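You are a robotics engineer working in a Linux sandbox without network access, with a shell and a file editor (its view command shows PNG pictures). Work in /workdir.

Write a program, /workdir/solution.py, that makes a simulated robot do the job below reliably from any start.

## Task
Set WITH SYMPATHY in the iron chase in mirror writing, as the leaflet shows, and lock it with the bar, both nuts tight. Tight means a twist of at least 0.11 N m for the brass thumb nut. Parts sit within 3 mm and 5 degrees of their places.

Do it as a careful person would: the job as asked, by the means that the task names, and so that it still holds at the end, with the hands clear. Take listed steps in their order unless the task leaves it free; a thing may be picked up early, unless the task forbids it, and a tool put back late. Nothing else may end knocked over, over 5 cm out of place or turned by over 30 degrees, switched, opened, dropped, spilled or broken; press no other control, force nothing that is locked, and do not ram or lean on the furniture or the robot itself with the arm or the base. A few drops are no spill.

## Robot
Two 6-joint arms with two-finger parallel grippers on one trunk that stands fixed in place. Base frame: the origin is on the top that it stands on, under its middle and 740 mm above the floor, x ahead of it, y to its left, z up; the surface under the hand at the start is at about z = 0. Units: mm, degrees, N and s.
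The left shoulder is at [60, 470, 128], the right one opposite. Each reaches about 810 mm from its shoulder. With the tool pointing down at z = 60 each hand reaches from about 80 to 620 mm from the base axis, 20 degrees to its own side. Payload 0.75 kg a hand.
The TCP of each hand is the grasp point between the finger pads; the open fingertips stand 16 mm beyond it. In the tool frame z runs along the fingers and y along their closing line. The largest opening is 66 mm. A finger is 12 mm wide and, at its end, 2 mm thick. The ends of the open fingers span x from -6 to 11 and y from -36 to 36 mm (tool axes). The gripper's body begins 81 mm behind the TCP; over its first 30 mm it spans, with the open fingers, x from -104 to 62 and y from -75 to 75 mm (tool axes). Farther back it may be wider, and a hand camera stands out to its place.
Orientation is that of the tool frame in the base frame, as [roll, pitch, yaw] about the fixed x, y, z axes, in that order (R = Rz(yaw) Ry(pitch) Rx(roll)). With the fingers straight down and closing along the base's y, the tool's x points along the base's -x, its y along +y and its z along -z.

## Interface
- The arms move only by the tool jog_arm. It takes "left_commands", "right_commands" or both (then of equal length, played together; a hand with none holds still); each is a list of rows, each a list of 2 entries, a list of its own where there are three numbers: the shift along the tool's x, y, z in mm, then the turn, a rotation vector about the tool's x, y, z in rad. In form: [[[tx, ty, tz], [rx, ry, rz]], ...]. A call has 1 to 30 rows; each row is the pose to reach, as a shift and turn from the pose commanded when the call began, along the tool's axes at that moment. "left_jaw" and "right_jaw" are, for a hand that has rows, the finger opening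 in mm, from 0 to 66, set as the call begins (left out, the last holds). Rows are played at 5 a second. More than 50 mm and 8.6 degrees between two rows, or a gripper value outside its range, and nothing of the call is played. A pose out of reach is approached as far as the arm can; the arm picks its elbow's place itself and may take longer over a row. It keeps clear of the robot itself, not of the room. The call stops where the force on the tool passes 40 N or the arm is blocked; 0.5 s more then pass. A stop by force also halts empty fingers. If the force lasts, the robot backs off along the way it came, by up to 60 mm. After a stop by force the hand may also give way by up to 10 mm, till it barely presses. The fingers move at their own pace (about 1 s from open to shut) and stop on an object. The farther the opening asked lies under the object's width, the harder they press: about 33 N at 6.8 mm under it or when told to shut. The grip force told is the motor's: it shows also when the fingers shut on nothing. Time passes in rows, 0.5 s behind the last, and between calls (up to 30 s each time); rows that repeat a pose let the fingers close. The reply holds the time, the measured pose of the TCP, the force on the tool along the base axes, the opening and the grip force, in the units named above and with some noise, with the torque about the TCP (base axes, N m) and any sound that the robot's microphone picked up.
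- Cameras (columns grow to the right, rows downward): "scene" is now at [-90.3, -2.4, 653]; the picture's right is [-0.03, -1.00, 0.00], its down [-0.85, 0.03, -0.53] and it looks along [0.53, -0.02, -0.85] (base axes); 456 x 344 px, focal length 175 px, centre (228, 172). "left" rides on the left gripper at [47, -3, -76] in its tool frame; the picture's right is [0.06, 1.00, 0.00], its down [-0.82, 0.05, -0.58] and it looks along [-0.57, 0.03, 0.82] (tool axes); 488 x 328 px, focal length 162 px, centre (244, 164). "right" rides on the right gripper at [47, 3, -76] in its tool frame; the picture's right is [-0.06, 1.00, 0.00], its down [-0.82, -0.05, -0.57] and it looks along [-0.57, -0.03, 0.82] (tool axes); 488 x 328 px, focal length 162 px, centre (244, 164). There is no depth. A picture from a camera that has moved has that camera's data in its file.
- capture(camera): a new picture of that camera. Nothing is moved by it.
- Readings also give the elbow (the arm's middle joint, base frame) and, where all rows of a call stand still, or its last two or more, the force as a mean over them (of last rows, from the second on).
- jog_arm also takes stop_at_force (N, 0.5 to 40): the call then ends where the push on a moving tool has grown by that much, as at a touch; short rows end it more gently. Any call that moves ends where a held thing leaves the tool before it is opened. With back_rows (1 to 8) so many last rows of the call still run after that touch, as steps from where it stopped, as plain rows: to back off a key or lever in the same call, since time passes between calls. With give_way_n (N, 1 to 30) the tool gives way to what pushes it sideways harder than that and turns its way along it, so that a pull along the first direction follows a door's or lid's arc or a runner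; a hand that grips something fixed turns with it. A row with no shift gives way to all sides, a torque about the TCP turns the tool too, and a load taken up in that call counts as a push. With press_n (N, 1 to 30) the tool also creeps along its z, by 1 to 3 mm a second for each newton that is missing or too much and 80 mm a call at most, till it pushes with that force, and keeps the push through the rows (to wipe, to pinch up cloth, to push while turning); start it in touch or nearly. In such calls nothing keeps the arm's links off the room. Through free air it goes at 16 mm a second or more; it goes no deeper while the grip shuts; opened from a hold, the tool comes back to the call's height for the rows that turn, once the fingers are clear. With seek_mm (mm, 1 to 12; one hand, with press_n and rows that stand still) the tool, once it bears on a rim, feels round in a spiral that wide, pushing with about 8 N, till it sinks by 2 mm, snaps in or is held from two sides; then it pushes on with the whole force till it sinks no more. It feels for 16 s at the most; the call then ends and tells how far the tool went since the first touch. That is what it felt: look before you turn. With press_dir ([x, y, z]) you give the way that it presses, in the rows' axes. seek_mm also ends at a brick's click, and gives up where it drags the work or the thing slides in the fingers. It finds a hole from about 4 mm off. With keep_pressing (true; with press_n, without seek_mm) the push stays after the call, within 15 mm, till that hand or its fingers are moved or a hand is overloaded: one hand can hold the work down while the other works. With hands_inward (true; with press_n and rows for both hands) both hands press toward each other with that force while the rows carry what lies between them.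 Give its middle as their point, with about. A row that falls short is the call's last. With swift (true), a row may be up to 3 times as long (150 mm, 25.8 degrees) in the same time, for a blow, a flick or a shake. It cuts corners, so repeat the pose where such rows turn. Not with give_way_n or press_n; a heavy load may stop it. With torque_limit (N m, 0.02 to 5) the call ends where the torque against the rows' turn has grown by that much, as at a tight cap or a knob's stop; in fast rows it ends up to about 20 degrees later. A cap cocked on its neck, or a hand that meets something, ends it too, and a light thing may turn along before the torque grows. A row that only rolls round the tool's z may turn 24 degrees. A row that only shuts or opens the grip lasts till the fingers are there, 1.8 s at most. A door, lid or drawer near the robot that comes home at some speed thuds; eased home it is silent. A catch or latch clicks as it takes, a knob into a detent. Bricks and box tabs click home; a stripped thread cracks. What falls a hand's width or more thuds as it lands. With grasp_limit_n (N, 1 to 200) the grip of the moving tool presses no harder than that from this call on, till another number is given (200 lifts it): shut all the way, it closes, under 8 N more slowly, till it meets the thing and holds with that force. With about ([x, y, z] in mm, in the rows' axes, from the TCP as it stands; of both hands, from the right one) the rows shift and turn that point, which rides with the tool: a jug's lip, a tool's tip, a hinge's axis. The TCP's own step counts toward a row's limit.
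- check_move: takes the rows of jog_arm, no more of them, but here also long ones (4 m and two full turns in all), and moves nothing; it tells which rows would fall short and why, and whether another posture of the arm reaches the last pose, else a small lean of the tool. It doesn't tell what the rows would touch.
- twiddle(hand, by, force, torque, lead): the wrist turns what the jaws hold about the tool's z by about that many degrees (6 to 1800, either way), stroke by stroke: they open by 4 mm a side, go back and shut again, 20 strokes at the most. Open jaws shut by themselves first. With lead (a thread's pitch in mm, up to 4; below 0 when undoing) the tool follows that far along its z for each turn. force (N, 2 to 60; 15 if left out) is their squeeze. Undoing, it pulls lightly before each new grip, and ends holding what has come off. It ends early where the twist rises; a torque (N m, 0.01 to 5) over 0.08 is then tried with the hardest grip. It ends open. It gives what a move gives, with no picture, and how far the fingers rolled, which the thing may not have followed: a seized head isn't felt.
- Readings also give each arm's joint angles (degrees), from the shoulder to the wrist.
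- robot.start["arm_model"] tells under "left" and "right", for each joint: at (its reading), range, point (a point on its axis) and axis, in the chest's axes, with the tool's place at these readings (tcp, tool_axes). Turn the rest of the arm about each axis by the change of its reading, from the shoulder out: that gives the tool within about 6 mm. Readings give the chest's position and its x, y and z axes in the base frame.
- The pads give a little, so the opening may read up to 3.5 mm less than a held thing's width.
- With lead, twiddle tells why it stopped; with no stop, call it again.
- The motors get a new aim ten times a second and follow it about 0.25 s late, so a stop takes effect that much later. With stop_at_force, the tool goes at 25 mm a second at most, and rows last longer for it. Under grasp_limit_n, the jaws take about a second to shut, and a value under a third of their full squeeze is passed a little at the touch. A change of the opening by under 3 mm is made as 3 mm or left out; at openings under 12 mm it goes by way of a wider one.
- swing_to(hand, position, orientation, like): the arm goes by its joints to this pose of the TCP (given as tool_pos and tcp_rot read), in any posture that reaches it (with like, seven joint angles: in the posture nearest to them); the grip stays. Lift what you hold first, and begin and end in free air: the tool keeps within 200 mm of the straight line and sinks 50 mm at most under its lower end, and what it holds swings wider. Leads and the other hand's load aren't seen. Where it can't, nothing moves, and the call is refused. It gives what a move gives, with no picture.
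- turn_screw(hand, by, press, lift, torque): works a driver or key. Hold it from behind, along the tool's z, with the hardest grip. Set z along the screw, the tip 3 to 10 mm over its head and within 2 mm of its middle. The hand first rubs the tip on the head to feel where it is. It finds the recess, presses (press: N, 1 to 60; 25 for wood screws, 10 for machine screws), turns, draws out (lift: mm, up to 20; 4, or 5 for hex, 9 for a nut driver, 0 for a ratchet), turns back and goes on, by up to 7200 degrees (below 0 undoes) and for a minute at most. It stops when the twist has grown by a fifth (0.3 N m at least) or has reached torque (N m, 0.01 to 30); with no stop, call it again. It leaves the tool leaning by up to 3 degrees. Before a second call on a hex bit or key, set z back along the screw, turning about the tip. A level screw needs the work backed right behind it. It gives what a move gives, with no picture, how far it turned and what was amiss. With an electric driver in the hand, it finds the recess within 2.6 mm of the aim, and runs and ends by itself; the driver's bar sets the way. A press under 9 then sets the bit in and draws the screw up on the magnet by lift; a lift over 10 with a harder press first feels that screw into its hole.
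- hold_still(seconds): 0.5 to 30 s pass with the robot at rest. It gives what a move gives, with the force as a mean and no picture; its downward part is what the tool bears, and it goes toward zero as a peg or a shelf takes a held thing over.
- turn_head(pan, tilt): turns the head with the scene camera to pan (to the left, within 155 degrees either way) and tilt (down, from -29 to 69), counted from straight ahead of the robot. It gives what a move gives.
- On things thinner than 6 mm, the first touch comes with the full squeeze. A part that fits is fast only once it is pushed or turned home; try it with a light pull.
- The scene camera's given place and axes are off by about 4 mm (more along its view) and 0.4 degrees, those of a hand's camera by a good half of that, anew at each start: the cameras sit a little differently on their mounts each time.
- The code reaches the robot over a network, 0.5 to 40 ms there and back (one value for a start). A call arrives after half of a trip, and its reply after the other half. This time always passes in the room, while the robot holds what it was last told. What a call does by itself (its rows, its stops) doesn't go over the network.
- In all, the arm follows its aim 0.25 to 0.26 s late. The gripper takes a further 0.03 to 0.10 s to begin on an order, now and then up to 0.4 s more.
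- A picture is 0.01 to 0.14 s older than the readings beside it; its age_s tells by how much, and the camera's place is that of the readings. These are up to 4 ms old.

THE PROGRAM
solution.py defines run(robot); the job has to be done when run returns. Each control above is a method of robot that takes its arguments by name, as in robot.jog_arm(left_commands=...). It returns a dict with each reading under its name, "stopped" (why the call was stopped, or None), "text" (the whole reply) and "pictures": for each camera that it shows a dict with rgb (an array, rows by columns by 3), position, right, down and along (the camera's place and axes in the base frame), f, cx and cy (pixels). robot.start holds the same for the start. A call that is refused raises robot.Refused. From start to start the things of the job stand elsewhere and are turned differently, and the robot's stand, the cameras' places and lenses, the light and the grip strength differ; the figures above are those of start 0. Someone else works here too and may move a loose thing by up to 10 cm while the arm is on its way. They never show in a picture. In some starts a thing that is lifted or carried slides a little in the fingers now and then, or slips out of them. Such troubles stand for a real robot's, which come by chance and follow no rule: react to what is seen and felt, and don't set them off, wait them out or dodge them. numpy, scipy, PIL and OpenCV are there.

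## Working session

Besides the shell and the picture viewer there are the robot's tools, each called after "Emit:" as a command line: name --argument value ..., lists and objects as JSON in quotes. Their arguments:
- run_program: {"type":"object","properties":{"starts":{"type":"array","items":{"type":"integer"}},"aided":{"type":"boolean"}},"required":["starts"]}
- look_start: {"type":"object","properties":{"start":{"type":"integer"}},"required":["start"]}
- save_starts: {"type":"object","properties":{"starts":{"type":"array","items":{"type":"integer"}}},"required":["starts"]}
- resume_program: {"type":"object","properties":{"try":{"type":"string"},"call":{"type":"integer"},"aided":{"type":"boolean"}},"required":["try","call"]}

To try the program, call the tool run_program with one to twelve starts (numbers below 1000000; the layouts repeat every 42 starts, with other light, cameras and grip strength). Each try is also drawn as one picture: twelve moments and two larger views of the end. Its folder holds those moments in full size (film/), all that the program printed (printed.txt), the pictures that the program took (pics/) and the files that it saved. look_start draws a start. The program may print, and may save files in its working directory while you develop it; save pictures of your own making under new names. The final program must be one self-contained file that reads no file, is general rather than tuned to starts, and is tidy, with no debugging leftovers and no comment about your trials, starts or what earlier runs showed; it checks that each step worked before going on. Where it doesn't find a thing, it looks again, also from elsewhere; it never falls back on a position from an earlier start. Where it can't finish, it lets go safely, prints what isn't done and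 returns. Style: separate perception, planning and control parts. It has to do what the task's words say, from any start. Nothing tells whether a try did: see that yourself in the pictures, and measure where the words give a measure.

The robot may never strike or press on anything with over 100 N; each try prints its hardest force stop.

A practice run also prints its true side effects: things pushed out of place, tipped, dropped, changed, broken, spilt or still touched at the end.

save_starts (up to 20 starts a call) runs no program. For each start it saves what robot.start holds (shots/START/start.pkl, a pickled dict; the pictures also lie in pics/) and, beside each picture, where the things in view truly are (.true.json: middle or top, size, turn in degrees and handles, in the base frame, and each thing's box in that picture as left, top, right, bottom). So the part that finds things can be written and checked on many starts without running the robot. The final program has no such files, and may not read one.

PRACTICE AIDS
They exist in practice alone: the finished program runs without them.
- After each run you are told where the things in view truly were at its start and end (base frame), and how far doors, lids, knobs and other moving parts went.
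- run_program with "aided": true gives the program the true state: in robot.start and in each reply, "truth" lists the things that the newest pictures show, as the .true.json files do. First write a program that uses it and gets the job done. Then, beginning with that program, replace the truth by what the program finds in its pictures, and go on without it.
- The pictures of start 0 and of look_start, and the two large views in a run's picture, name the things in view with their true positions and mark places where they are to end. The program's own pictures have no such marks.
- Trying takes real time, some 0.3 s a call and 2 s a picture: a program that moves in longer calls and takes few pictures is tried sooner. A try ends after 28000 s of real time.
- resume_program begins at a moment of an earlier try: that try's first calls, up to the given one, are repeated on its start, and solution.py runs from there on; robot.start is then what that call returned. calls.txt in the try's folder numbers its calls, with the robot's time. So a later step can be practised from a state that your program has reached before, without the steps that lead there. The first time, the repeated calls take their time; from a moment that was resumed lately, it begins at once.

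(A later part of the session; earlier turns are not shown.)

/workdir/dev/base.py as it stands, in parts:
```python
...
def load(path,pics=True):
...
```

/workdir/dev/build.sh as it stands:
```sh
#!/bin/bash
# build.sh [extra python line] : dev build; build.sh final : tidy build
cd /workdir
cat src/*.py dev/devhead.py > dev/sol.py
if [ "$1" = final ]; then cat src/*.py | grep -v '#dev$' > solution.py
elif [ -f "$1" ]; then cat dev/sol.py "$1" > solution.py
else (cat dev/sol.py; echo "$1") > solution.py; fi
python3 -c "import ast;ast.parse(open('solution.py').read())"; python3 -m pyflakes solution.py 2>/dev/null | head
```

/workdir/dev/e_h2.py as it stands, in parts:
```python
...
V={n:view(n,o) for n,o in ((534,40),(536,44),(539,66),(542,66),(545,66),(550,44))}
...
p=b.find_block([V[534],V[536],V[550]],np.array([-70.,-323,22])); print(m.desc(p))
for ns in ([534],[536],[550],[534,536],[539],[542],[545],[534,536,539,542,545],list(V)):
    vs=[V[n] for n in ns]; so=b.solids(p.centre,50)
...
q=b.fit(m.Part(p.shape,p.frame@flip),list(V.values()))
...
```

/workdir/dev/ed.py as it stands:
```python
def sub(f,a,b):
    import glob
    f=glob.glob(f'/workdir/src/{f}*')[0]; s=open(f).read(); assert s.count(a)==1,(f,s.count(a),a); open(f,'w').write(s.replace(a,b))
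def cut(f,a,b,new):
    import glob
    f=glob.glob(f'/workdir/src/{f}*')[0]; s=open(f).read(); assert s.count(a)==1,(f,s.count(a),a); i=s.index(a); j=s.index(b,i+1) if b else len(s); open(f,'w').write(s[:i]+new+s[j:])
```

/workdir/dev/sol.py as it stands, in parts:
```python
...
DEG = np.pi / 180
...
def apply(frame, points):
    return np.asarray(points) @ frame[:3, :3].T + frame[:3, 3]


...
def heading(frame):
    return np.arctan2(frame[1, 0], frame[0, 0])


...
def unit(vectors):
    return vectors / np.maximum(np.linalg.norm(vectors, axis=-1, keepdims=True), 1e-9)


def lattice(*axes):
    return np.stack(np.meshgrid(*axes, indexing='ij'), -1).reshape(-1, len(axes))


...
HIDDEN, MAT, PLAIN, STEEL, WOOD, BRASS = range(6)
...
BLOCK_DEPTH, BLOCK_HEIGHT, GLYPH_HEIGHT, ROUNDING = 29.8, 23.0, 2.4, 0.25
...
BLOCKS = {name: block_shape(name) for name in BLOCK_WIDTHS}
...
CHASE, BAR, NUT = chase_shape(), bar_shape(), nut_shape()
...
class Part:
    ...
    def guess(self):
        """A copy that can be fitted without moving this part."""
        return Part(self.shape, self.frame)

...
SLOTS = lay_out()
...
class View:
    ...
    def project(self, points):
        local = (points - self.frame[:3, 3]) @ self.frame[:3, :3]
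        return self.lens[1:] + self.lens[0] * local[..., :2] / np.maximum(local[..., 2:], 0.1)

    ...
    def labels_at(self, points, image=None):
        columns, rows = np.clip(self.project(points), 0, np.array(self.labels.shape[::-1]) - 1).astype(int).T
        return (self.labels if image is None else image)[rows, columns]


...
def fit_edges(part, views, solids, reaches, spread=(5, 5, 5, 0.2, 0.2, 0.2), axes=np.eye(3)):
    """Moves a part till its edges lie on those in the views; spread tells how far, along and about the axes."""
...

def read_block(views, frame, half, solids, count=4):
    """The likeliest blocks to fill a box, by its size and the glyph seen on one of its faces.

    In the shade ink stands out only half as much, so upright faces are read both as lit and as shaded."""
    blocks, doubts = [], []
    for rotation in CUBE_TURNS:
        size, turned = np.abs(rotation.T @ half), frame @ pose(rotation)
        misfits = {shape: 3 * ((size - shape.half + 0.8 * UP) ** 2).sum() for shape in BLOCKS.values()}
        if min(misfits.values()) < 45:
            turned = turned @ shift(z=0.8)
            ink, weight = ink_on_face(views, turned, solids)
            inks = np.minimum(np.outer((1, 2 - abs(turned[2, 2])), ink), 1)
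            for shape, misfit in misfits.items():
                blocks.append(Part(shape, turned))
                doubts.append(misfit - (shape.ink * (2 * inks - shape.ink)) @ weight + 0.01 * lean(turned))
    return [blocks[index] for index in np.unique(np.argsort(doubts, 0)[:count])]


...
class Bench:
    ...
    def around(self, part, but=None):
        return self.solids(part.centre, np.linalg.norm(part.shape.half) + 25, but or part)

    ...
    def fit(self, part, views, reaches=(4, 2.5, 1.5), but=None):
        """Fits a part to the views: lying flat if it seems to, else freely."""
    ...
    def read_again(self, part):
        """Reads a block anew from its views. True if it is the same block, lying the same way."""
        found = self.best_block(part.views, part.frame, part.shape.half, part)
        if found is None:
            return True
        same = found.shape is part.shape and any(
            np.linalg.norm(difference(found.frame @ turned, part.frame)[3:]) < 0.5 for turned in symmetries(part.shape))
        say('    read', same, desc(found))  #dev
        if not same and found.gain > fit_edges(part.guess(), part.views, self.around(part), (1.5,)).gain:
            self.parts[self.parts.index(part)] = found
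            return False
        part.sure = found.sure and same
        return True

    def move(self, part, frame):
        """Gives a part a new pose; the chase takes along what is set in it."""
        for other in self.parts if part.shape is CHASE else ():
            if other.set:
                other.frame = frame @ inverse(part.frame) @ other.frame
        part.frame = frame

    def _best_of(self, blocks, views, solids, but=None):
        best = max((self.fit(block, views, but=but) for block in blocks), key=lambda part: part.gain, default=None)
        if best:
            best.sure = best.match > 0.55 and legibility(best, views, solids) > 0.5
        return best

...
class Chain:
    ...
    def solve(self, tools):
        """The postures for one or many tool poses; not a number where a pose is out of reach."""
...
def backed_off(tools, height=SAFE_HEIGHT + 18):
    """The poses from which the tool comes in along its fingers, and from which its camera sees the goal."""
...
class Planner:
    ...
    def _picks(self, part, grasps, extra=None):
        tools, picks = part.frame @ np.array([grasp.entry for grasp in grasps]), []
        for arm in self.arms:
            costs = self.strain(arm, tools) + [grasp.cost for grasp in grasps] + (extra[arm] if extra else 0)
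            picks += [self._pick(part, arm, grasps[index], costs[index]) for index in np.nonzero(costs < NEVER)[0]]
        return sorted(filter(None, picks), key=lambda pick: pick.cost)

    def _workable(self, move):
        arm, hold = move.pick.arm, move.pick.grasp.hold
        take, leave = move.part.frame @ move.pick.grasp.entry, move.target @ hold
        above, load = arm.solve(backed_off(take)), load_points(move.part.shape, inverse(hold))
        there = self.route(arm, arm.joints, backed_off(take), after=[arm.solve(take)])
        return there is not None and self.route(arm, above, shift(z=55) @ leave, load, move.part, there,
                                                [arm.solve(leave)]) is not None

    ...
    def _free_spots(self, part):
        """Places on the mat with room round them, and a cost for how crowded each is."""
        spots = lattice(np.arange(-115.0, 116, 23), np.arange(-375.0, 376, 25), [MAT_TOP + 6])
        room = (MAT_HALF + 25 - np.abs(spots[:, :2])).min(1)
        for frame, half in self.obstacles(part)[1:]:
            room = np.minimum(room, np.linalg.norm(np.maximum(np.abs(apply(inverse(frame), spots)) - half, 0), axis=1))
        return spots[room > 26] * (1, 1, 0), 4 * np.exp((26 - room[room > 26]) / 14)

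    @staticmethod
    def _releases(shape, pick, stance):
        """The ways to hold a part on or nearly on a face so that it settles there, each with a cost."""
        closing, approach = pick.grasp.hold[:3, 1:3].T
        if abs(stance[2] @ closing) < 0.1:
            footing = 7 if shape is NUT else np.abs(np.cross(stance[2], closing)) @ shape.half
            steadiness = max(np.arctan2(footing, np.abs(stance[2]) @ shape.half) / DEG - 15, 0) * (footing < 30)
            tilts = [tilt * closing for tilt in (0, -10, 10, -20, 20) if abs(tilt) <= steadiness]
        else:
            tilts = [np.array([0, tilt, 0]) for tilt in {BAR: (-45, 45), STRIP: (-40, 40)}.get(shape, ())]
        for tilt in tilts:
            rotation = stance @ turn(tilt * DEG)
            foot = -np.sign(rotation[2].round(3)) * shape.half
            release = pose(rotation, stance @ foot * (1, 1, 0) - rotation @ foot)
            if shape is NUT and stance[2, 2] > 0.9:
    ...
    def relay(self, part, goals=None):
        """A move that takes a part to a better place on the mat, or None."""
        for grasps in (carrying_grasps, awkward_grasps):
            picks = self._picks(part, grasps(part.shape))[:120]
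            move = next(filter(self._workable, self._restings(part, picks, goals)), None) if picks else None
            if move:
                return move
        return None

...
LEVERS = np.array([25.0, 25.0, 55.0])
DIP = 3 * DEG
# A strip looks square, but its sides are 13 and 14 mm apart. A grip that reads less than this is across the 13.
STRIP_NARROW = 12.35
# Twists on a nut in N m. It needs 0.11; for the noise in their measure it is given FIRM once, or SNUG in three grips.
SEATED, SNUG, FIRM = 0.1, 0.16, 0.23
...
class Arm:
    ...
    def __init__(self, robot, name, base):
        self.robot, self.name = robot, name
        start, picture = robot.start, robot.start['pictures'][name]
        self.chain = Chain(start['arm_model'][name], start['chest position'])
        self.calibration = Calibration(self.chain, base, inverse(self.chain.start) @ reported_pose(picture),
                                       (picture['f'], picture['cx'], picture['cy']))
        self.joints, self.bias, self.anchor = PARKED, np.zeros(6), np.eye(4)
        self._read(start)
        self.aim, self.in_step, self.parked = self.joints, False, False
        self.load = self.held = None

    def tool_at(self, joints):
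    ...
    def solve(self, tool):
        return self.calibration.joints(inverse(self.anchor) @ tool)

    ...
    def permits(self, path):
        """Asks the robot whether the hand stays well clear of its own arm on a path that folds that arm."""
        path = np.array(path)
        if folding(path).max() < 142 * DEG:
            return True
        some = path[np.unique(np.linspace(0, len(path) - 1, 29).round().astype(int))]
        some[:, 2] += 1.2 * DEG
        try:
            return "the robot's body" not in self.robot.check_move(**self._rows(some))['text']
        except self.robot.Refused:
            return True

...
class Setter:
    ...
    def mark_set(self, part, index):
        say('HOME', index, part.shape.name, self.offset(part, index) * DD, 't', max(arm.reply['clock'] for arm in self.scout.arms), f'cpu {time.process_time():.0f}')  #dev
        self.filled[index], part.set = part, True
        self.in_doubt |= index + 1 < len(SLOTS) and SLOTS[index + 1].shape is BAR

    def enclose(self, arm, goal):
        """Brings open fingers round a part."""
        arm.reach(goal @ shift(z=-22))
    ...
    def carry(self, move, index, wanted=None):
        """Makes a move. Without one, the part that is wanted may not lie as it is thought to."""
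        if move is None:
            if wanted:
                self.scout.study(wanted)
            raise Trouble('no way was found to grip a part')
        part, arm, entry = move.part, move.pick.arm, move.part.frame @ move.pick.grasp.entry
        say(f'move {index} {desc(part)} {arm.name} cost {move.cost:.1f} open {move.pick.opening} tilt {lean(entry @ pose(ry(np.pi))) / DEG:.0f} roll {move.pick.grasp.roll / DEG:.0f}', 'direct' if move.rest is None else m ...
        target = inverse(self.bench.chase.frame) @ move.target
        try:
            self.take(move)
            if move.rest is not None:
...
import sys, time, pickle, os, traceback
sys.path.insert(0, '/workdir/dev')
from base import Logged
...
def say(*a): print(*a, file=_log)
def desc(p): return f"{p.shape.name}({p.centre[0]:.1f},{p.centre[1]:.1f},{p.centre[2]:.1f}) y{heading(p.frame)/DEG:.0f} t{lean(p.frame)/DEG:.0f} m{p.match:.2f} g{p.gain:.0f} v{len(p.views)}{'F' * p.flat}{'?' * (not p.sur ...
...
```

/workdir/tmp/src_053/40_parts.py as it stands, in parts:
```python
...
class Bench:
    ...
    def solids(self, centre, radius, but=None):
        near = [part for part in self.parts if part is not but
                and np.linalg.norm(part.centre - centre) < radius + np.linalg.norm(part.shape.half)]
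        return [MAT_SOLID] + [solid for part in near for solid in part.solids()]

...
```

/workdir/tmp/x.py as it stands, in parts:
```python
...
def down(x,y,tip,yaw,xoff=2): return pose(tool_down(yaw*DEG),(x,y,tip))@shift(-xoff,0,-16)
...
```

```bash
cd /workdir && python3 dev/e_h4.py && python3 - <<'E'
import sys; sys.path.insert(0,'/workdir/dev')
from ed import *
sub('40','''def read_block(views, frame, half, solids, count=4):''','''def ink_middle(view, frame, columns, reach):
    """The middle of the ink in these columns of a glyph, from its two ends, which lie about a reach up and down."""
    ways = np.outer((-1, 1), np.arange(reach - 2.25, reach + 2.3, 0.25))
    pixels = view.project(apply(frame, lattice(columns, ways.ravel(), [BLOCK_HEIGHT / 2])))
    tones = ndimage.map_coordinates(np.float32(view.tones), pixels.T[::-1] - 0.5, order=1)
    steps = np.maximum(np.diff(tones.reshape(len(columns), 2, -1).mean(0)), 0)
    return np.average(ways[:, 1:], 1, steps ** 2 + 1e-9).mean()


def inversion(part, views):
    """The loss of gain for an H whose crossbar is seen below its middle: it lies 0.4 mm above, if the H is upright."""
    face, rises, weights = apply(part.frame, lattice(range(-9, 10), range(-14, 15), [BLOCK_HEIGHT / 2])), [0], [0.3]
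    for view in views if part.shape is BLOCKS['H'] else ():
        sight = view.frame[:3, 3] - face.mean(0)
        facing = unit(sight) @ part.frame[:3, 2]
        if facing > 0.8 and (view.labels_at(face) == WOOD).mean() > 0.9:
            stems = ink_middle(view, part.frame, (-7.75, -6.5, 6.5, 7.75), 12.25)
            rises.append(np.clip(ink_middle(view, part.frame, (-2, 0, 2), 2.25) - stems, -0.8, 0.8))
            weights.append((facing * 150 / np.linalg.norm(sight)) ** 4)
    return 40 * max(-np.average(rises, weights=weights), 0)


def read_block(views, frame, half, solids, count=4):''')
sub('40','''        if not same and found.gain > fit_edges(part.guess(), part.views, self.around(part), (1.5,)).gain:
''','''        before = fit_edges(part.guess(), part.views, self.around(part), (1.5,))
        if not same and found.gain > before.gain - inversion(before, part.views):
''')
sub('40','''        best = max((self.fit(block, views, but=but) for block in blocks), key=lambda part: part.gain, default=None)
''','''        fits = [self.fit(block, views, but=but) for block in blocks]
        for part in fits:
            if part.shape is BLOCKS['H']: say('      H', desc(part), f'inv {inversion(part, views):.1f}')  #dev
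            part.gain -= inversion(part, views)
        best = max(fits, key=lambda part: part.gain, default=None)
''')
sub('60','''    def _workable(self, move):
''','''    @staticmethod
    def _approachable(part, pick):
        arm, take = pick.arm, part.frame @ pick.grasp.entry
        return arm.permits([*np.linspace(arm.joints, arm.solve(backed_off(take)), 16), arm.solve(take)])

    def _workable(self, move):
''')
sub('60','''            picks = self._picks(part, grasps(part.shape))[:120]
''','''            picks = [pick for pick in self._picks(part, grasps(part.shape))[:120] if self._approachable(part, pick)]
''')
sub('70','''DIP = 3 * DEG
''','''DIP = 3 * DEG
# How much farther than planned an elbow must be able to bend before the hand meets its own arm.
ELBOW_ROOM = 1.2 * DEG
''')
sub('70','''        self.load = self.held = None
''','''        self.load, self.held, self.elbow_room = None, None, ELBOW_ROOM
''')
sub('70','''        some[:, 2] += 1.2 * DEG
''','''        some[:, 2] += self.elbow_room
''')
sub('80','''        self.in_doubt |= index + 1 < len(SLOTS) and SLOTS[index + 1].shape is BAR
''','''        self.in_doubt |= index + 1 < len(SLOTS) and SLOTS[index + 1].shape is BAR
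        for arm in self.scout.arms:
            arm.elbow_room = ELBOW_ROOM
''')
sub('80','''        """Makes a move. Without one, the part that is wanted may not lie as it is thought to."""
        if move is None:
''','''        """Makes a move. Without one, the wanted part may not lie as it is thought to, or need an arm folded tighter."""
        if move is None:
            for arm in self.scout.arms:
                arm.elbow_room = max(arm.elbow_room - 0.8 * DEG, -0.4 * DEG)
''')
E
cat src/*.py dev/devhead.py > dev/sol.py; grep -n "def lattice" -A6 src/10*; python3 - <<'E'
import pickle,glob,numpy as np
M=[]
for fn in sorted(glob.glob('/workdir/tmp/h_0*.pkl')):
    for r in pickle.load(open(fn,'rb')):
        if r['name']=='H' and r['kind']=='read' and r['n']>1: M.append((r['margin'],r['gain'],r['n']))
print(np.round(sorted(M),1).tolist())
E
```

```text
2.25 0.9 50 rise 0.34 sd 0.11 min 0.00 none 1 | close views 66 mean 0.42 sd 0.14 min 0.07 | 4042 [0.52 3.6  0.  ]
2.25 0.8 50 rise 0.35 sd 0.09 min 0.14 none 0 | close views 66 mean 0.42 sd 0.14 min 0.07 | 4042 [0.52 3.6  0.  ]
2.25 0.7 50 rise 0.35 sd 0.09 min 0.14 none 0 | close views 67 mean 0.42 sd 0.14 min 0.07 | 4042 [0.52 3.6  0.  ]
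3 0.9 50 rise 0.35 sd 0.13 min 0.00 none 1 | close views 66 mean 0.43 sd 0.16 min -0.01 | 4042 [0.53 3.6  0.  ]
3 0.8 50 rise 0.35 sd 0.11 min 0.10 none 0 | close views 66 mean 0.43 sd 0.16 min -0.01 | 4042 [0.53 3.6  0.  ]
3 0.7 50 rise 0.36 sd 0.11 min 0.10 none 0 | close views 67 mean 0.44 sd 0.16 min -0.01 | 4042 [0.53 3.6  0.  ]
90:def lattice(*axes):
91-    return np.stack(np.meshgrid(*axes, indexing='ij'), -1).reshape(-1, len(axes))
92-
93-
94-def tool_down(yaw, tilt=0.0):
95-    """Tool axes with the fingers down and the camera looking along yaw; tilt leans the tips that way."""
96-    return rz(yaw) @ ry(np.pi - tilt)
[[0.0, 0.0, 6.0], [5.7, 210.1, 8.0], [6.1, 212.8, 8.0], [6.7, 85.0, 2.0], [6.9, 199.6, 8.0], [7.5, 89.7, 2.0], [7.6, 86.6, 2.0], [7.7, 88.8, 2.0], [7.9, 73.2, 2.0], [8.7, 88.1, 2.0], [8.8, 82.8, 2.0], [9.0, 77.8, 2.0], [9.0, 218.3, 8.0], [9.2, 78.6, 2.0], [9.2, 131.1, 6.0], [9.2, 81.0, 2.0], [9.4, 90.0, 2.0], [9.8, 90.5, 2.0], [10.0, 90.4, 2.0], [10.4, 88.9, 2.0], [10.4, 134.3, 6.0], [10.5, 224.2, 8.0], [10.7, 231.2, 8.0], [10.8, 86.3, 2.0], [11.0, 91.2, 2.0], [11.7, 151.2, 7.0], [13.8, 257.5, 8.0], [14.0, 233.0, 8.0], [14.1, 222.7, 7.0], [14.1, 234.3, 8.0], [14.5, 185.7, 8.0], [14.9, 256.1, 8.0], [15.2, 188.9, 8.0], [15.2, 208.0, 8.0], [15.4, 244.6, 8.0], [15.5, 223.2, 8.0], [15.8, 214.9, 8.0], [16.4, 255.3, 8.0], [16.5, 177.7, 5.0], [16.7, 266.3, 8.0], [17.3, 233.1, 8.0], [17.7, 166.1, 4.0], [19.4, 287.4, 8.0], [20.3, 253.4, 8.0], [21.6, 169.9, 7.0], [22.0, 282.1, 8.0], [23.8, 211.2, 8.0], [24.3, 313.3, 8.0], [24.5, 284.9, 8.0], [25.6, 268.0, 8.0]]
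```

```bash
cd /workdir && python3 - <<'E'
s=open('dev/e_h2.py').read()
s=s[:s.index("for ns in (")]+'''
src=open('/workdir/src/40_parts.py').read()
exec(src[src.index('def ink_middle'):src.index('def read_block')],m.__dict__)
for ns in ([534],[536],[550],[534,536],[539],[542],[545],[534,536,539,542,545],list(V)):
    vs=[V[n] for n in ns]; so=b.solids(p.centre,50)
    print(ns,[f'{q.shape.name} y{m.heading(q.frame)/m.DEG:.0f} g{q.gain:.1f} inv{m.inversion(q,vs):.1f}' for q in [b.fit(q,vs) for q in m.read_block(vs,p.frame,p.shape.half,so)]])
'''
open('dev/e_h5.py','w').write(s)
E
timeout 570 python3 dev/e_h5.py 2>&1 | tail -12
```

```text
H(-69.1,-323.8,22.5) y-153 t0 m0.84 g113 v3F
[534] ['H y28 g38.6 inv0.0', 'M y28 g-11.3 inv-0.0', 'H y-152 g38.7 inv16.6', 'M y-153 g4.1 inv-0.0']
[536] ['H y27 g35.0 inv0.0', 'M y27 g2.9 inv-0.0', 'H y-153 g38.1 inv17.2', 'M y-152 g3.8 inv-0.0']
[550] ['H y27 g38.9 inv0.0', 'M y28 g7.9 inv-0.0', 'H y-153 g38.1 inv21.3', 'M y-153 g-12.5 inv-0.0']
[534, 536] ['H y27 g73.4 inv0.0', 'M y28 g-32.2 inv-0.0', 'H y-153 g75.1 inv19.0', 'M y-152 g-30.9 inv-0.0']
[539] ['H y27 g37.5 inv-0.0', 'P y27 g19.2 inv-0.0', 'H y-153 g35.3 inv-0.0', 'P y-152 g5.7 inv-0.0']
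[542] ['H y28 g39.4 inv-0.0', 'P y27 g21.7 inv-0.0', 'H y-152 g36.9 inv-0.0', 'P y-152 g25.9 inv-0.0']
[545] ['H y28 g35.3 inv-0.0', 'M y30 g-7.7 inv-0.0', 'H y-152 g35.9 inv-0.0', 'P y-153 g11.3 inv-0.0']
[534, 536, 539, 542, 545] ['H y27 g173.0 inv0.0', 'M y27 g-82.9 inv-0.0', 'H y-152 g172.5 inv18.9', 'M y-153 g-78.5 inv-0.0']
[534, 536, 539, 542, 545, 550] ['H y27 g211.7 inv0.0', 'M y27 g-92.4 inv-0.0', 'H y-153 g211.8 inv21.0', 'M y-153 g-96.3 inv-0.0']
```

```bash
cd /workdir && dev/build.sh
```

```text
(no output)
```

Emit:
run_program --starts '[4052,4042,5018,5008]' --aided true

```text
start 4052: the program ran to its end; ended at 988 s after 846 calls; force stops 0; side effects: none; picture: runs/059_start4052/film.png
truly, at the start (base frame, mm): iron chase middle [298.0, 35.0, 26.0], turned -90.0 degrees; butterfly block middle [178.0, -113.0, 17.0], turned -45.0 degrees; letter w block middle [166.0, 325.0, 15.0], turned -18.0 degrees; letter i block middle [448.0, -99.0, 23.0], turned -37.0 degrees; letter t block middle [321.0, 178.0, 23.0], turned 4.0 degrees; letter h block middle [165.0, -208.0, 12.0], turned 61.0 degrees; butterfly block middle [278.0, 386.0, 23.0], turned -171.0 degrees; letter s block middle [317.0, 306.0, 23.0], turned 43.0 degrees; letter y block middle [319.0, -347.0, 23.0], turned -81.0 degrees; letter m block middle [370.0, 237.0, 23.0], turned 16.0 degrees; letter p block middle [161.0, 26.0, 12.0], turned 154.0 degrees; letter a block middle [183.0, 455.0, 12.0], turned 8.0 degrees; letter t block middle [416.0, -235.0, 23.0], turned -123.0 degrees; letter h block middle [215.0, 193.0, 23.0], turned -54.0 degrees; letter y block middle [226.0, -341.0, 23.0], turned -153.0 degrees; spacing strip middle [473.0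, 296.0, 18.0], turned 8.0 degrees
truly, at the end (base frame, mm): iron chase middle [298.0, 35.0, 26.0], turned -90.0 degrees; butterfly block middle [335.0, 97.0, 29.0], turned -90.0 degrees; letter w block middle [335.0, 7.0, 29.0], turned -90.0 degrees; letter i block middle [335.0, 28.0, 29.0], turned 90.0 degrees; letter t block middle [335.0, 43.0, 29.0], turned -90.0 degrees; letter h block middle [291.0, 88.0, 29.0], turned -90.0 degrees; butterfly block middle [335.0, -29.0, 29.0], turned -90.0 degrees; letter s block middle [291.0, -43.0, 29.0], turned -90.0 degrees; letter y block middle [291.0, -23.0, 29.0], turned -90.0 degrees; letter m block middle [291.0, 1.0, 29.0], turned -90.0 degrees; letter p block middle [291.0, 25.0, 29.0], turned -90.0 degrees; letter a block middle [291.0, 46.0, 29.0], turned -90.0 degrees; letter t block middle [291.0, 67.0, 29.0], turned -90.0 degrees; letter h block middle [335.0, 64.0, 29.0], turned -90.0 degrees; letter y block middle [291.0, 110.0, 29.0], turned -90.0 degrees; spacing strip middle [313.0, 34.0, 24.0], turned 90.0 degrees
A nut is tightened to 0.24 N m.
A nut is tightened to 0.26 N m.
Set and locked.

start 4042: the program ran to its end; ended at 948 s after 779 calls; force stops 0; side effects: none; picture: runs/059_start4042/film.png
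truly, at the start (base frame, mm): iron chase middle [297.0, 35.0, 26.0], turned -90.0 degrees; butterfly block middle [184.0, -175.0, 18.0], turned 129.0 degrees; letter w block middle [323.0, 469.0, 12.0], turned -116.0 degrees; letter i block middle [315.0, -120.0, 23.0], turned -84.0 degrees; letter t block middle [295.0, 307.0, 23.0], turned 153.0 degrees; letter h block middle [183.0, -338.0, 16.0], turned 89.0 degrees; butterfly block middle [310.0, 360.0, 23.0], turned -159.0 degrees; letter s block middle [245.0, 190.0, 23.0], turned -90.0 degrees; letter y block middle [299.0, -335.0, 23.0], turned -30.0 degrees; letter m block middle [395.0, 171.0, 23.0], turned 22.0 degrees; letter p block middle [187.0, -102.0, 18.0], turned -115.0 degrees; letter a block middle [244.0, 428.0, 23.0], turned -50.0 degrees; letter t block middle [343.0, -214.0, 23.0], turned -71.0 degrees; letter h block middle [333.0, 256.0, 23.0], turned 7.0 degrees; letter y block middle [250.0, -180.0, 23.0], turned -107.0 degrees; spacing strip middle [422.0, 333.0, 18.0], turned 132.0 degrees
truly, at the end (base frame, mm): iron chase middle [298.0, 35.0, 26.0], turned -90.0 degrees; butterfly block middle [335.0, 99.0, 29.0], turned -90.0 degrees; letter w block middle [335.0, 8.0, 29.0], turned -90.0 degrees; letter i block middle [335.0, 28.0, 29.0], turned -90.0 degrees; letter t block middle [335.0, 44.0, 29.0], turned -90.0 degrees; letter h block middle [291.0, 88.0, 29.0], turned -90.0 degrees; butterfly block middle [335.0, -29.0, 29.0], turned -90.0 degrees; letter s block middle [291.0, -42.0, 29.0], turned -90.0 degrees; letter y block middle [291.0, -23.0, 29.0], turned -90.0 degrees; letter m block middle [291.0, 1.0, 29.0], turned -90.0 degrees; letter p block middle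 [291.0, 25.0, 29.0], turned -90.0 degrees; letter a block middle [291.0, 47.0, 29.0], turned -90.0 degrees; letter t block middle [291.0, 68.0, 29.0], turned -90.0 degrees; letter h block middle [335.0, 64.0, 29.0], turned -90.0 degrees; letter y block middle [291.0, 110.0, 29.0], turned -90.0 degrees; spacing strip middle [313.0, 34.0, 24.0], turned -90.0 degrees
A nut is tightened to 0.24 N m.
A nut is tightened to 0.23 N m.
Set and locked.

start 5018: the program ran to its end; ended at 1180 s after 982 calls; force stops 0; side effects: none; picture: runs/059_start5018/film.png
truly, at the start (base frame, mm): iron chase middle [298.0, 35.0, 26.0], turned -90.0 degrees; butterfly block middle [178.0, -113.0, 17.0], turned -45.0 degrees; letter w block middle [166.0, 325.0, 15.0], turned -18.0 degrees; letter i block middle [448.0, -99.0, 23.0], turned -37.0 degrees; letter t block middle [321.0, 178.0, 23.0], turned 4.0 degrees; letter h block middle [165.0, -208.0, 12.0], turned 61.0 degrees; butterfly block middle [278.0, 386.0, 23.0], turned -171.0 degrees; letter s block middle [317.0, 306.0, 23.0], turned 43.0 degrees; letter y block middle [319.0, -347.0, 23.0], turned -81.0 degrees; letter m block middle [370.0, 237.0, 23.0], turned 16.0 degrees; letter p block middle [161.0, 26.0, 12.0], turned 154.0 degrees; letter a block middle [183.0, 455.0, 12.0], turned 8.0 degrees; letter t block middle [416.0, -235.0, 23.0], turned -123.0 degrees; letter h block middle [215.0, 193.0, 23.0], turned -54.0 degrees; letter y block middle [226.0, -341.0, 23.0], turned -153.0 degrees; spacing strip middle [473.0, 296.0, 18.0], turned 8.0 degrees
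truly, at the end (base frame, mm): iron chase middle [298.0, 35.0, 26.0], turned -90.0 degrees; butterfly block middle [335.0, 98.0, 29.0], turned -90.0 degrees; letter w block middle [335.0, 7.0, 29.0], turned -90.0 degrees; letter i block middle [335.0, 28.0, 29.0], turned 90.0 degrees; letter t block middle [335.0, 43.0, 29.0], turned -90.0 degrees; letter h block middle [291.0, 88.0, 29.0], turned -90.0 degrees; butterfly block middle [335.0, -29.0, 29.0], turned -90.0 degrees; letter s block middle [291.0, -42.0, 29.0], turned -90.0 degrees; letter y block middle [291.0, -23.0, 29.0], turned -90.0 degrees; letter m block middle [291.0, 1.0, 29.0], turned -90.0 degrees; letter p block middle [291.0, 25.0, 29.0], turned -90.0 degrees; letter a block middle [291.0, 46.0, 29.0], turned -90.0 degrees; letter t block middle [291.0, 67.0, 29.0], turned -90.0 degrees; letter h block middle [335.0, 64.0, 29.0], turned -90.0 degrees; letter y block middle [291.0, 110.0, 29.0], turned -90.0 degrees; spacing strip middle [313.0, 34.0, 24.0], turned 90.0 degrees
A nut is tightened to 0.26 N m.
A nut is tightened to 0.25 N m.
Set and locked.

start 5008: the program ran to its end; ended at 1089 s after 885 calls; force stops 0; side effects: none; picture: runs/059_start5008/film.png
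truly, at the start (base frame, mm): iron chase middle [297.0, 35.0, 26.0], turned -90.0 degrees; butterfly block middle [184.0, -175.0, 18.0], turned 129.0 degrees; letter w block middle [323.0, 469.0, 12.0], turned -116.0 degrees; letter i block middle [315.0, -120.0, 23.0], turned -84.0 degrees; letter t block middle [295.0, 307.0, 23.0], turned 153.0 degrees; letter h block middle [183.0, -338.0, 16.0], turned 89.0 degrees; butterfly block middle [310.0, 360.0, 23.0], turned -159.0 degrees; letter s block middle [245.0, 190.0, 23.0], turned -90.0 degrees; letter y block middle [299.0, -335.0, 23.0], turned -30.0 degrees; letter m block middle [395.0, 171.0, 23.0], turned 22.0 degrees; letter p block middle [187.0, -102.0, 18.0], turned -115.0 degrees; letter a block middle [244.0, 428.0, 23.0], turned -50.0 degrees; letter t block middle [343.0, -214.0, 23.0], turned -71.0 degrees; letter h block middle [333.0, 256.0, 23.0], turned 7.0 degrees; letter y block middle [250.0, -180.0, 23.0], turned -107.0 degrees; spacing strip middle [422.0, 333.0, 18.0], turned 132.0 degrees
truly, at the end (base frame, mm): iron chase middle [298.0, 35.0, 26.0], turned -90.0 degrees; butterfly block middle [336.0, 98.0, 29.0], turned -90.0 degrees; letter w block middle [336.0, 7.0, 29.0], turned -90.0 degrees; letter i block middle [336.0, 28.0, 29.0], turned -90.0 degrees; letter t block middle [336.0, 43.0, 29.0], turned -90.0 degrees; letter h block middle [292.0, 88.0, 29.0], turned -90.0 degrees; butterfly block middle [336.0, -29.0, 29.0], turned -90.0 degrees; letter s block middle [291.0, -43.0, 29.0], turned -90.0 degrees; letter y block middle [291.0, -23.0, 29.0], turned -90.0 degrees; letter m block middle [292.0, 1.0, 29.0], turned -90.0 degrees; letter p block middle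 [292.0, 25.0, 29.0], turned -90.0 degrees; letter a block middle [292.0, 47.0, 29.0], turned -90.0 degrees; letter t block middle [292.0, 68.0, 29.0], turned -90.0 degrees; letter h block middle [336.0, 64.0, 29.0], turned -90.0 degrees; letter y block middle [292.0, 110.0, 29.0], turned -90.0 degrees; spacing strip middle [314.0, 34.0, 24.0], turned -90.0 degrees
Trying again: the grip on the butterfly failed.
Trying again: the butterfly was not where it had been seen.
Trying again: the bar does not go down.
A nut is tightened to 0.24 N m.
A nut is tightened to 0.27 N m.
Set and locked.
```

```bash
cd /workdir && for d in runs/059_*; do echo $d; grep -c . $d/dev.txt; grep "^      H " $d/dev.txt | awk '{print $3,$4,$6,$7,$9}' | paste - - | cut -c1-120 | tail -14; done; grep -n "move 16\|TROUBLE" runs/059_start5008/dev.txt; n=$(grep -n "move 16" runs/059_start5008/dev.txt | head -1 | cut -d: -f1); sed -n "$n,+75p" runs/059_start5008/dev.txt | cut -c1-200
```

```text
runs/059_start4042
603
y-173 t0 g187 v7F? 12.4	y7 t0 g198 v7F? 0.0
y53 t5 g-75 v7? 11.2	y-127 t4 g-76 v7? 0.0
y-116 t28 g39 v7? 22.2	y64 t28 g41 v7? 0.0
y-159 t0 g22 v7F? 0.0	y-92 t24 g133 v7? -0.0
y88 t24 g140 v7? -0.0	y-173 t0 g215 v8F? 13.5
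y7 t0 g232 v8F? 0.0	y120 t0 g6 v2F? 0.0
y-60 t0 g5 v2F? 28.1	y-151 t0 g71 v2F? 16.4
y29 t0 g73 v2F? 0.0	
runs/059_start4052
602
y126 t0 g171 v7F? 10.3	y-54 t0 g180 v7F? 0.0
y155 t2 g79 v7? -0.0	y-25 t0 g33 v7F? -0.0
y-164 t0 g29 v7F? 9.2	y61 t0 g202 v7F? 0.0
y-119 t0 g197 v7F? 8.8	y126 t0 g205 v8F? 14.0
y-54 t0 g218 v8F? 0.0	y-25 t0 g51 v8F? 0.0
y155 t0 g40 v8F? 24.3	y-119 t0 g227 v8F? 13.7
y61 t0 g235 v8F? 0.0	
runs/059_start5008
740
y-173 t0 g210 v7F? 11.8	y7 t0 g221 v7F? 0.0
y82 t0 g-57 v7F? 0.0	y-99 t0 g-59 v7F? 6.3
y-91 t24 g173 v7? 15.1	y89 t24 g192 v7? 0.0
y66 t0 g-63 v7F? 5.4	y-114 t0 g-61 v7F? 0.0
y63 t29 g53 v7? 0.0	y-116 t28 g58 v7? 20.6
y-158 t0 g14 v7F? 0.0	y-173 t0 g239 v8F? 15.1
y7 t0 g254 v8F? 0.0	y121 t0 g19 v2F? 0.0
y-59 t0 g20 v2F? 27.8	y-150 t0 g86 v2F? 18.5
y30 t0 g89 v2F? 0.0	
runs/059_start5018
701
y153 t0 g37 v7F? -0.0	y-26 t0 g45 v7F? -0.0
y-164 t0 g52 v7F? 0.0	y126 t0 g220 v7F? -0.0
y-54 t0 g232 v7F? -0.0	y61 t0 g212 v7F? 0.0
y-119 t0 g205 v7F? 4.0	y126 t0 g254 v8F? 11.3
y-54 t0 g271 v8F? 0.0	y-25 t0 g85 v8F? 0.0
y155 t0 g88 v8F? 24.4	y-119 t0 g224 v8F? 6.8
y61 t0 g235 v8F? 0.0	
167:TROUBLE the grip on the butterfly failed
197:TROUBLE the butterfly was not where it had been seen
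456:move 16 bar(71.7,0.2,18.5) y-0 t0 m0.80 g233 v7F left cost 1.4 open 36 tilt 12 roll 0 direct
491:TROUBLE the bar does not go down
571:move 16 bar(-67.3,249.5,18.5) y-90 t0 m0.87 g37 v1F left cost 0.9 open 36 tilt 0 roll 0 direct
move 16 bar(71.7,0.2,18.5) y-0 t0 m0.80 g233 v7F left cost 1.4 open 36 tilt 12 roll 0 direct
    pick 0.3179842515388986 bar(71.8,0.3,18.5) y0 t0 m0.88 g36 v0?
    at t 668.2 [-0.4  1.  -1.   0.3  0.2 -0.1] F [-0.8, 1.5, 1.8] o 35.8 0.0
      settle [ 0.    0.    0.   -0.13 -0.3   0.01] [-0.    0.01 -0.39  0.01  0.1   0.05] t 669.9 [ 0.6 -0.2  1.1  0.1 -0.  -0.2] F [-0.9, 0.4, -1.3] o 35.8 0.0
    shut t 672.2 [ 0.7 -0.6  2.   0.1  0.1 -0.2] F [-1.6, 3.1, -0.7] o 21.3 33.1
    held m0.86 n64 0 [ 0.74  0.13 -0.5   0.03  0.27 -0.06] 21.3
    chase True 0 6 9 5 m0.60 [-41.78  -0.01] -0.03
    held m0.76 n65 0 [ 0.19 -0.03 -0.07 -0.03 -0.08  0.01] 21.3
    chase True 0 10 11 12 m0.61 [-41.79  -0.01] -0.03
      settle [ 0.    0.    0.   -0.3   0.44 -0.03] [-0.07  0.02 -0.05 -0.22  0.56 -0.22] t 679.7 [-0.4 -0.   1.   0.6  0.2  0.1] F [0.3, 0.2, -1.7] o 21.3 33.1
    over t 679.7 [-0.4 -0.   1.   0.6  0.2  0.1] F [0.3, 0.2, -1.7] o 21.3 33.1
    peck t 681.5 [-0.5 -0.2 -5.5 -0.   0.1  0. ] F [0.7, -1.8, 0.5] o 21.3 32.9
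    held m0.79 n64 0 [ 0.09 -0.    0.04 -0.02 -0.1  -0.03] 21.3
    chase True 0 14 15 16 m0.70 [-41.81  -0.01] -0.02
    holes [  0.41 -54.67  -6.03   0.36  55.33  -5.73]
    bring[ 0  2 18] t 683.0 [-0.6 -1.9  1.7 -0.5  0.1 -0. ] F [-2.2, 0.9, -2.7] o 21.3 33.3
    bring[ 0.   2.  12.5] t 684.1 [-0.8 -1.8  3.3 -0.7 -0.2  0.1] F [-0.7, 1.6, 3.8] o 21.4 33.5
    bring[-0.5 -3.3 12.5] t 685.4 [-0.   2.   2.7  0.1  0.2  0. ] F [-4.5, 12.8, 4.9] o 21.4 33.3
    bring[-0.5 -2.2  6. ] t 686.9 [-0.1  0.4  8.5 -0.2 -0.1  0. ] F [-2.6, 4.7, 8.7] o 21.4 32.8
    bring[ 0 -2 18] t 688.4 [-0.8  0.3 -1.4  0.3  0.2 -0.1] F [1.2, -2.8, -1.9] o 21.3 33.2
    bring[ 0.  -2.  12.5] t 689.8 [-0.6  0.3  2.7 -0.1  0.  -0.1] F [-2.4, 2.8, 6.2] o 21.4 32.8
    bring[-0.5  3.3 12.5] t 691.2 [-0.5 -3.3  2.5 -0.4 -0.1 -0.3] F [2.0, -6.3, -0.8] o 21.3 33.3
    bring[-0.5  2.2  6. ] t 692.9 [-0.3 -3.4  7.6 -0.9  0.  -0.2] F [-3.2, 6.3, 6.5] o 21.4 32.5
    bring[ 0  2 18] t 694.6 [-1.7 -2.8  1.1 -0.4  0.1  0.2] F [-1.5, 0.7, -2.5] o 21.3 33.2
    bring[ 0.   2.  12.5] t 695.7 [-0.7 -2.5  3.3 -0.7 -0.2 -0. ] F [-1.8, -0.5, 2.3] o 21.4 32.7
    bring[-0.5 -3.3 12.5] t 696.8 [-0.2  1.5  2.2  0.1  0.  -0. ] F [-3.5, 8.7, 1.4] o 21.3 33.4
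    bring[-0.5 -2.2  6. ] t 698.3 [-0.3  0.2  7.2 -0.3 -0.4 -0.1] F [-1.7, 3.6, 7.5] o 21.4 32.7
    bring[ 0 -2 18] t 699.8 [-0.7  0.1 -2.1  0.3  0.2  0.1] F [1.0, -4.0, -2.3] o 21.3 33.5
    bring[ 0.  -2.  12.5] t 701.1 [-0.6 -0.2  1.9 -0.1  0.1  0. ] F [-1.0, 0.7, 4.0] o 21.4 32.7
    bring[-0.5  3.3 12.5] t 702.6 [-0.4 -3.8  2.1 -0.5 -0.1 -0.3] F [2.3, -6.4, 0.2] o 21.3 33.1
    bring[-0.5  2.2  6. ] t 704.3 [-0.1 -3.6  7.1 -1.1 -0.1 -0. ] F [-2.9, 5.2, 4.8] o 21.3 33.2
trouble the bar does not go down
    held m0.87 n64 0 [-0.45  0.08 -0.68  0.04 -2.02  0.01] 21.3
    down t 713.6 [ 1.  -0.4  0.8 -0.1 -0.4 -0.1] F [-0.3, -0.2, -0.1] o 21.3 33.1
    rest bar(-67.3,249.5,18.5) y-90 t0 m0.87 g37 v1F [ 1.72 -0.52  0.   -0.    0.   -0.23]
TROUBLE the bar does not go down
  view left [-34.    40.52  88.79] True 45 [-0.22 -0.44 -0.22  0.12 -0.24  0.04]
  view left [-31.74  38.89  90.62] True 45 [ 0.5   0.32 -0.    0.06  0.14 -0.02]
  view left [-63.06 -21.78  90.16] True 45 [-0.91 -0.03 -0.21 -0.01 -0.09  0.05]
    chase True 0 29 30 31 m0.78 [-41.79  -0.03] -0.02
    chase True 0 40 41 41 m0.82 [-41.75  -0.05] -0.02
    chase True 0 28 28 31 m0.72 [-41.78  -0.04] -0.02
    home 0 butterfly(-4.9,-64.1,28.8) y-90 t0 m0.77 g98 v3F? l0.96 [-0.72 -0.04 -0.  ] [-0.59  0.05  0.  ]
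    home 1 W(-4.9,-27.5,28.8) y-90 t0 m0.66 g67 v3F? l1.10 [-0.73 -0.17 -0.  ] [-0.61 -0.04  0.  ]
    home 2 I(-4.8,-6.6,28.8) y-89 t0 m0.61 g16 v3F? l0.80 [-0.66  0.08 -0.  ] [-0.45  0.6   0.  ]
    home 3 T(-4.8,8.9,28.8) y-89 t0 m0.68 g32 v3F? l0.99 [-0.73  0.23 -0.  ] [-0.5   0.59  0.  ]
    home 4 H(-4.7,29.2,28.8) y-90 t0 m0.70 g64 v3F? l1.10 [-0.6   0.05 -0.  ] [-0.44  0.26  0.  ]
    home 5 butterfly(-5.1,63.3,28.8) y-90 t0 m0.85 g101 v3F? l0.96 [-0.92  0.98 -0.  ] [-0.82  1.04  0.  ]
    home 7 S(-48.5,-77.4,28.8) y-91 t0 m0.62 g45 v3F? l1.28 [-0.4  -0.31 -0.  ] [-0.12  0.15  0.  ]
    home 8 Y(-48.8,-57.8,28.8) y-90 t0 m0.69 g54 v3F? l1.10 [-0.59 -0.01 -0.  ] [-0.47  0.15  0.  ]
    home 9 M(-48.8,-34.1,28.8) y-90 t0 m0.70 g87 v3F? l1.25 [-0.58 -0.31 -0.  ] [-0.56 -0.29  0.  ]
    home 10 P(-48.8,-10.1,28.8) y-91 t0 m0.66 g55 v3F? l1.29 [-0.66  0.22 -0.  ] [-0.44  0.56  0.  ]
    home 11 A(-48.8,11.9,28.8) y-90 t0 m0.69 g68 v3F? l1.18 [-0.56  0.92 -0.  ] [-0.44  1.07  0.  ]
    home 12 T(-48.7,33.2,28.8) y-91 t0 m0.65 g48 v3F? l1.11 [-0.64  1.13 -0.  ] [-0.31  1.64  0.  ]
    home 13 H(-48.7,53.3,28.8) y-90 t0 m0.73 g76 v3F? l1.17 [-0.53  0.9  -0.  ] [-0.42  1.03  0.  ]
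    home 14 Y(-48.9,75.2,28.8) y-90 t0 m0.76 g65 v3F? l1.17 [-0.71  1.24 -0.  ] [-0.61  1.37  0.  ]
    home 15 strip(-71.3,-0.6,23.7) y0 t0 m0.72 g31 v3F l1.00 [-1.44 -0.57 -0.04] [-0.7  -0.52  0.04]
  view left [-61.26 -21.08  89.74] True 45 [-0.57 -0.05  0.02  0.04 -0.07  0.02]
  view left [-30.34   9.61 118.18] True 45 [-0.99  0.11 -0.04 -0.07 -0.07 -0.05]
  view left [-1.95  9.41 90.4 ] True 45 [-0.27 -0.62  0.24 -0.03 -0.15  0.02]
    chase True 0 31 34 30 m0.75 [-41.81  -0.04] -0.01
    chase True 1 42 50 50 m0.84 [-41.95  -0.43] -0.14
    chase True 0 56 59 59 m0.80 [-42.03  -0.33] -0.14
    home 15 strip(-71.4,-0.5,23.7) y0 t0 m0.82 g60 v4F l1.00 [-1.35 -0.33 -0.  ] [-0.42 -0.25  0.  ]
  view left [-31.84  39.66 118.4 ] True 45 [ 0.73  0.34  0.14 -0.05  0.24  0.01]
  view left [-33.8   37.72  90.73] True 45 [ 0.35  0.24 -0.26  0.02  0.12 -0.  ]
  view left [ -3.14 -21.63  90.91] True 45 [-0.4   0.17 -0.47 -0.03  0.05  0.03]
    chase True 0 44 49 49 m0.81 [-42.02  -0.29] -0.14
    chase True 0 38 40 38 m0.83 [-42.03  -0.24] -0.14
    chase True 0 47 52 52 m0.80 [-42.02  -0.22] -0.13
    home 15 strip(-71.5,-0.5,23.7) y0 t0 m0.73 g57 v4F l1.00 [-1.41 -0.42 -0.02] [-0.5  -0.34  0.02]
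mend [15]
  view left [-70.16  95.78  80.26] True 45 [ 0.39 -0.32 -0.2   0.17  0.2  -0.1 ]
  view left [-45.6  -27.86  79.2 ] True 45 [ 0.18 -1.19 -0.46  0.03  0.12  0.04]
  view right [ -69.44 -101.59   82.49] True 40 [-0.25  0.53  0.36 -0.03 -0.09 -0.06]
study strip(-71.5,-0.5,23.7) y0 t0 m0.71 g22 v1F
```

```bash
cd /workdir && dev/build.sh final && python3 dev/unused.py; grep -c '#dev' solution.py; awk 'length>120' solution.py | wc -l; wc -l solution.py; md5sum solution.py; cp solution.py tmp/final_060.py; rm -rf tmp/src_060; cp -r src tmp/src_060; diff <(cat tmp/final_054.py) solution.py; grep -n "open(\|pickle\|truth\|say(\|KIND" solution.py
```

```text
unused import numpy
undefined set()
0
0
2587 solution.py
015d5c09b7df5c429f0b10767e941bd9  solution.py
924a925,946
> def ink_middle(view, frame, columns, reach):
>     """The middle of the ink in these columns of a glyph, from its two ends, which lie about a reach up and down."""
>     ways = np.outer((-1, 1), np.arange(reach - 2.25, reach + 2.3, 0.25))
>     pixels = view.project(apply(frame, lattice(columns, ways.ravel(), [BLOCK_HEIGHT / 2])))
>     tones = ndimage.map_coordinates(np.float32(view.tones), pixels.T[::-1] - 0.5, order=1)
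>     steps = np.maximum(np.diff(tones.reshape(len(columns), 2, -1).mean(0)), 0)
>     return np.average(ways[:, 1:], 1, steps ** 2 + 1e-9).mean()
> 
> 
> def inversion(part, views):
>     """The loss of gain for an H whose crossbar is seen below its middle: it lies 0.4 mm above, if the H is upright."""
>     face, rises, weights = apply(part.frame, lattice(range(-9, 10), range(-14, 15), [BLOCK_HEIGHT / 2])), [0], [0.3]
>     for view in views if part.shape is BLOCKS['H'] else ():
>         sight = view.frame[:3, 3] - face.mean(0)
>         facing = unit(sight) @ part.frame[:3, 2]
>         if facing > 0.8 and (view.labels_at(face) == WOOD).mean() > 0.9:
>             stems = ink_middle(view, part.frame, (-7.75, -6.5, 6.5, 7.75), 12.25)
>             rises.append(np.clip(ink_middle(view, part.frame, (-2, 0, 2), 2.25) - stems, -0.8, 0.8))
>             weights.append((facing * 150 / np.linalg.norm(sight)) ** 4)
>     return 40 * max(-np.average(rises, weights=weights), 0)
> 
> 
1102c1124,1125
<         if not same and found.gain > fit_edges(part.guess(), part.views, self.around(part), (1.5,)).gain:
---
>         before = fit_edges(part.guess(), part.views, self.around(part), (1.5,))
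>         if not same and found.gain > before.gain - inversion(before, part.views):
1116c1139,1142
<         best = max((self.fit(block, views, but=but) for block in blocks), key=lambda part: part.gain, default=None)
---
>         fits = [self.fit(block, views, but=but) for block in blocks]
>         for part in fits:
>             part.gain -= inversion(part, views)
>         best = max(fits, key=lambda part: part.gain, default=None)
1448a1475,1479
>     @staticmethod
>     def _approachable(part, pick):
>         arm, take = pick.arm, part.frame @ pick.grasp.entry
>         return arm.permits([*np.linspace(arm.joints, arm.solve(backed_off(take)), 16), arm.solve(take)])
> 
1534c1565
<             picks = self._picks(part, grasps(part.shape))[:120]
---
>             picks = [pick for pick in self._picks(part, grasps(part.shape))[:120] if self._approachable(part, pick)]
1622a1654,1655
> # How much farther than planned an elbow must be able to bend before the hand meets its own arm.
> ELBOW_ROOM = 1.2 * DEG
1645c1678
<         self.load = self.held = None
---
>         self.load, self.held, self.elbow_room = None, None, ELBOW_ROOM
1700c1733
<         some[:, 2] += 1.2 * DEG
---
>         some[:, 2] += self.elbow_room
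2072a2106,2107
>         for arm in self.scout.arms:
>             arm.elbow_room = ELBOW_ROOM
2392c2427
<         """Makes a move. Without one, the part that is wanted may not lie as it is thought to."""
---
>         """Makes a move. Without one, the wanted part may not lie as it is thought to, or need an arm folded tighter."""
2393a2429,2430
>             for arm in self.scout.arms:
>                 arm.elbow_room = max(arm.elbow_room - 0.8 * DEG, -0.4 * DEG)
```

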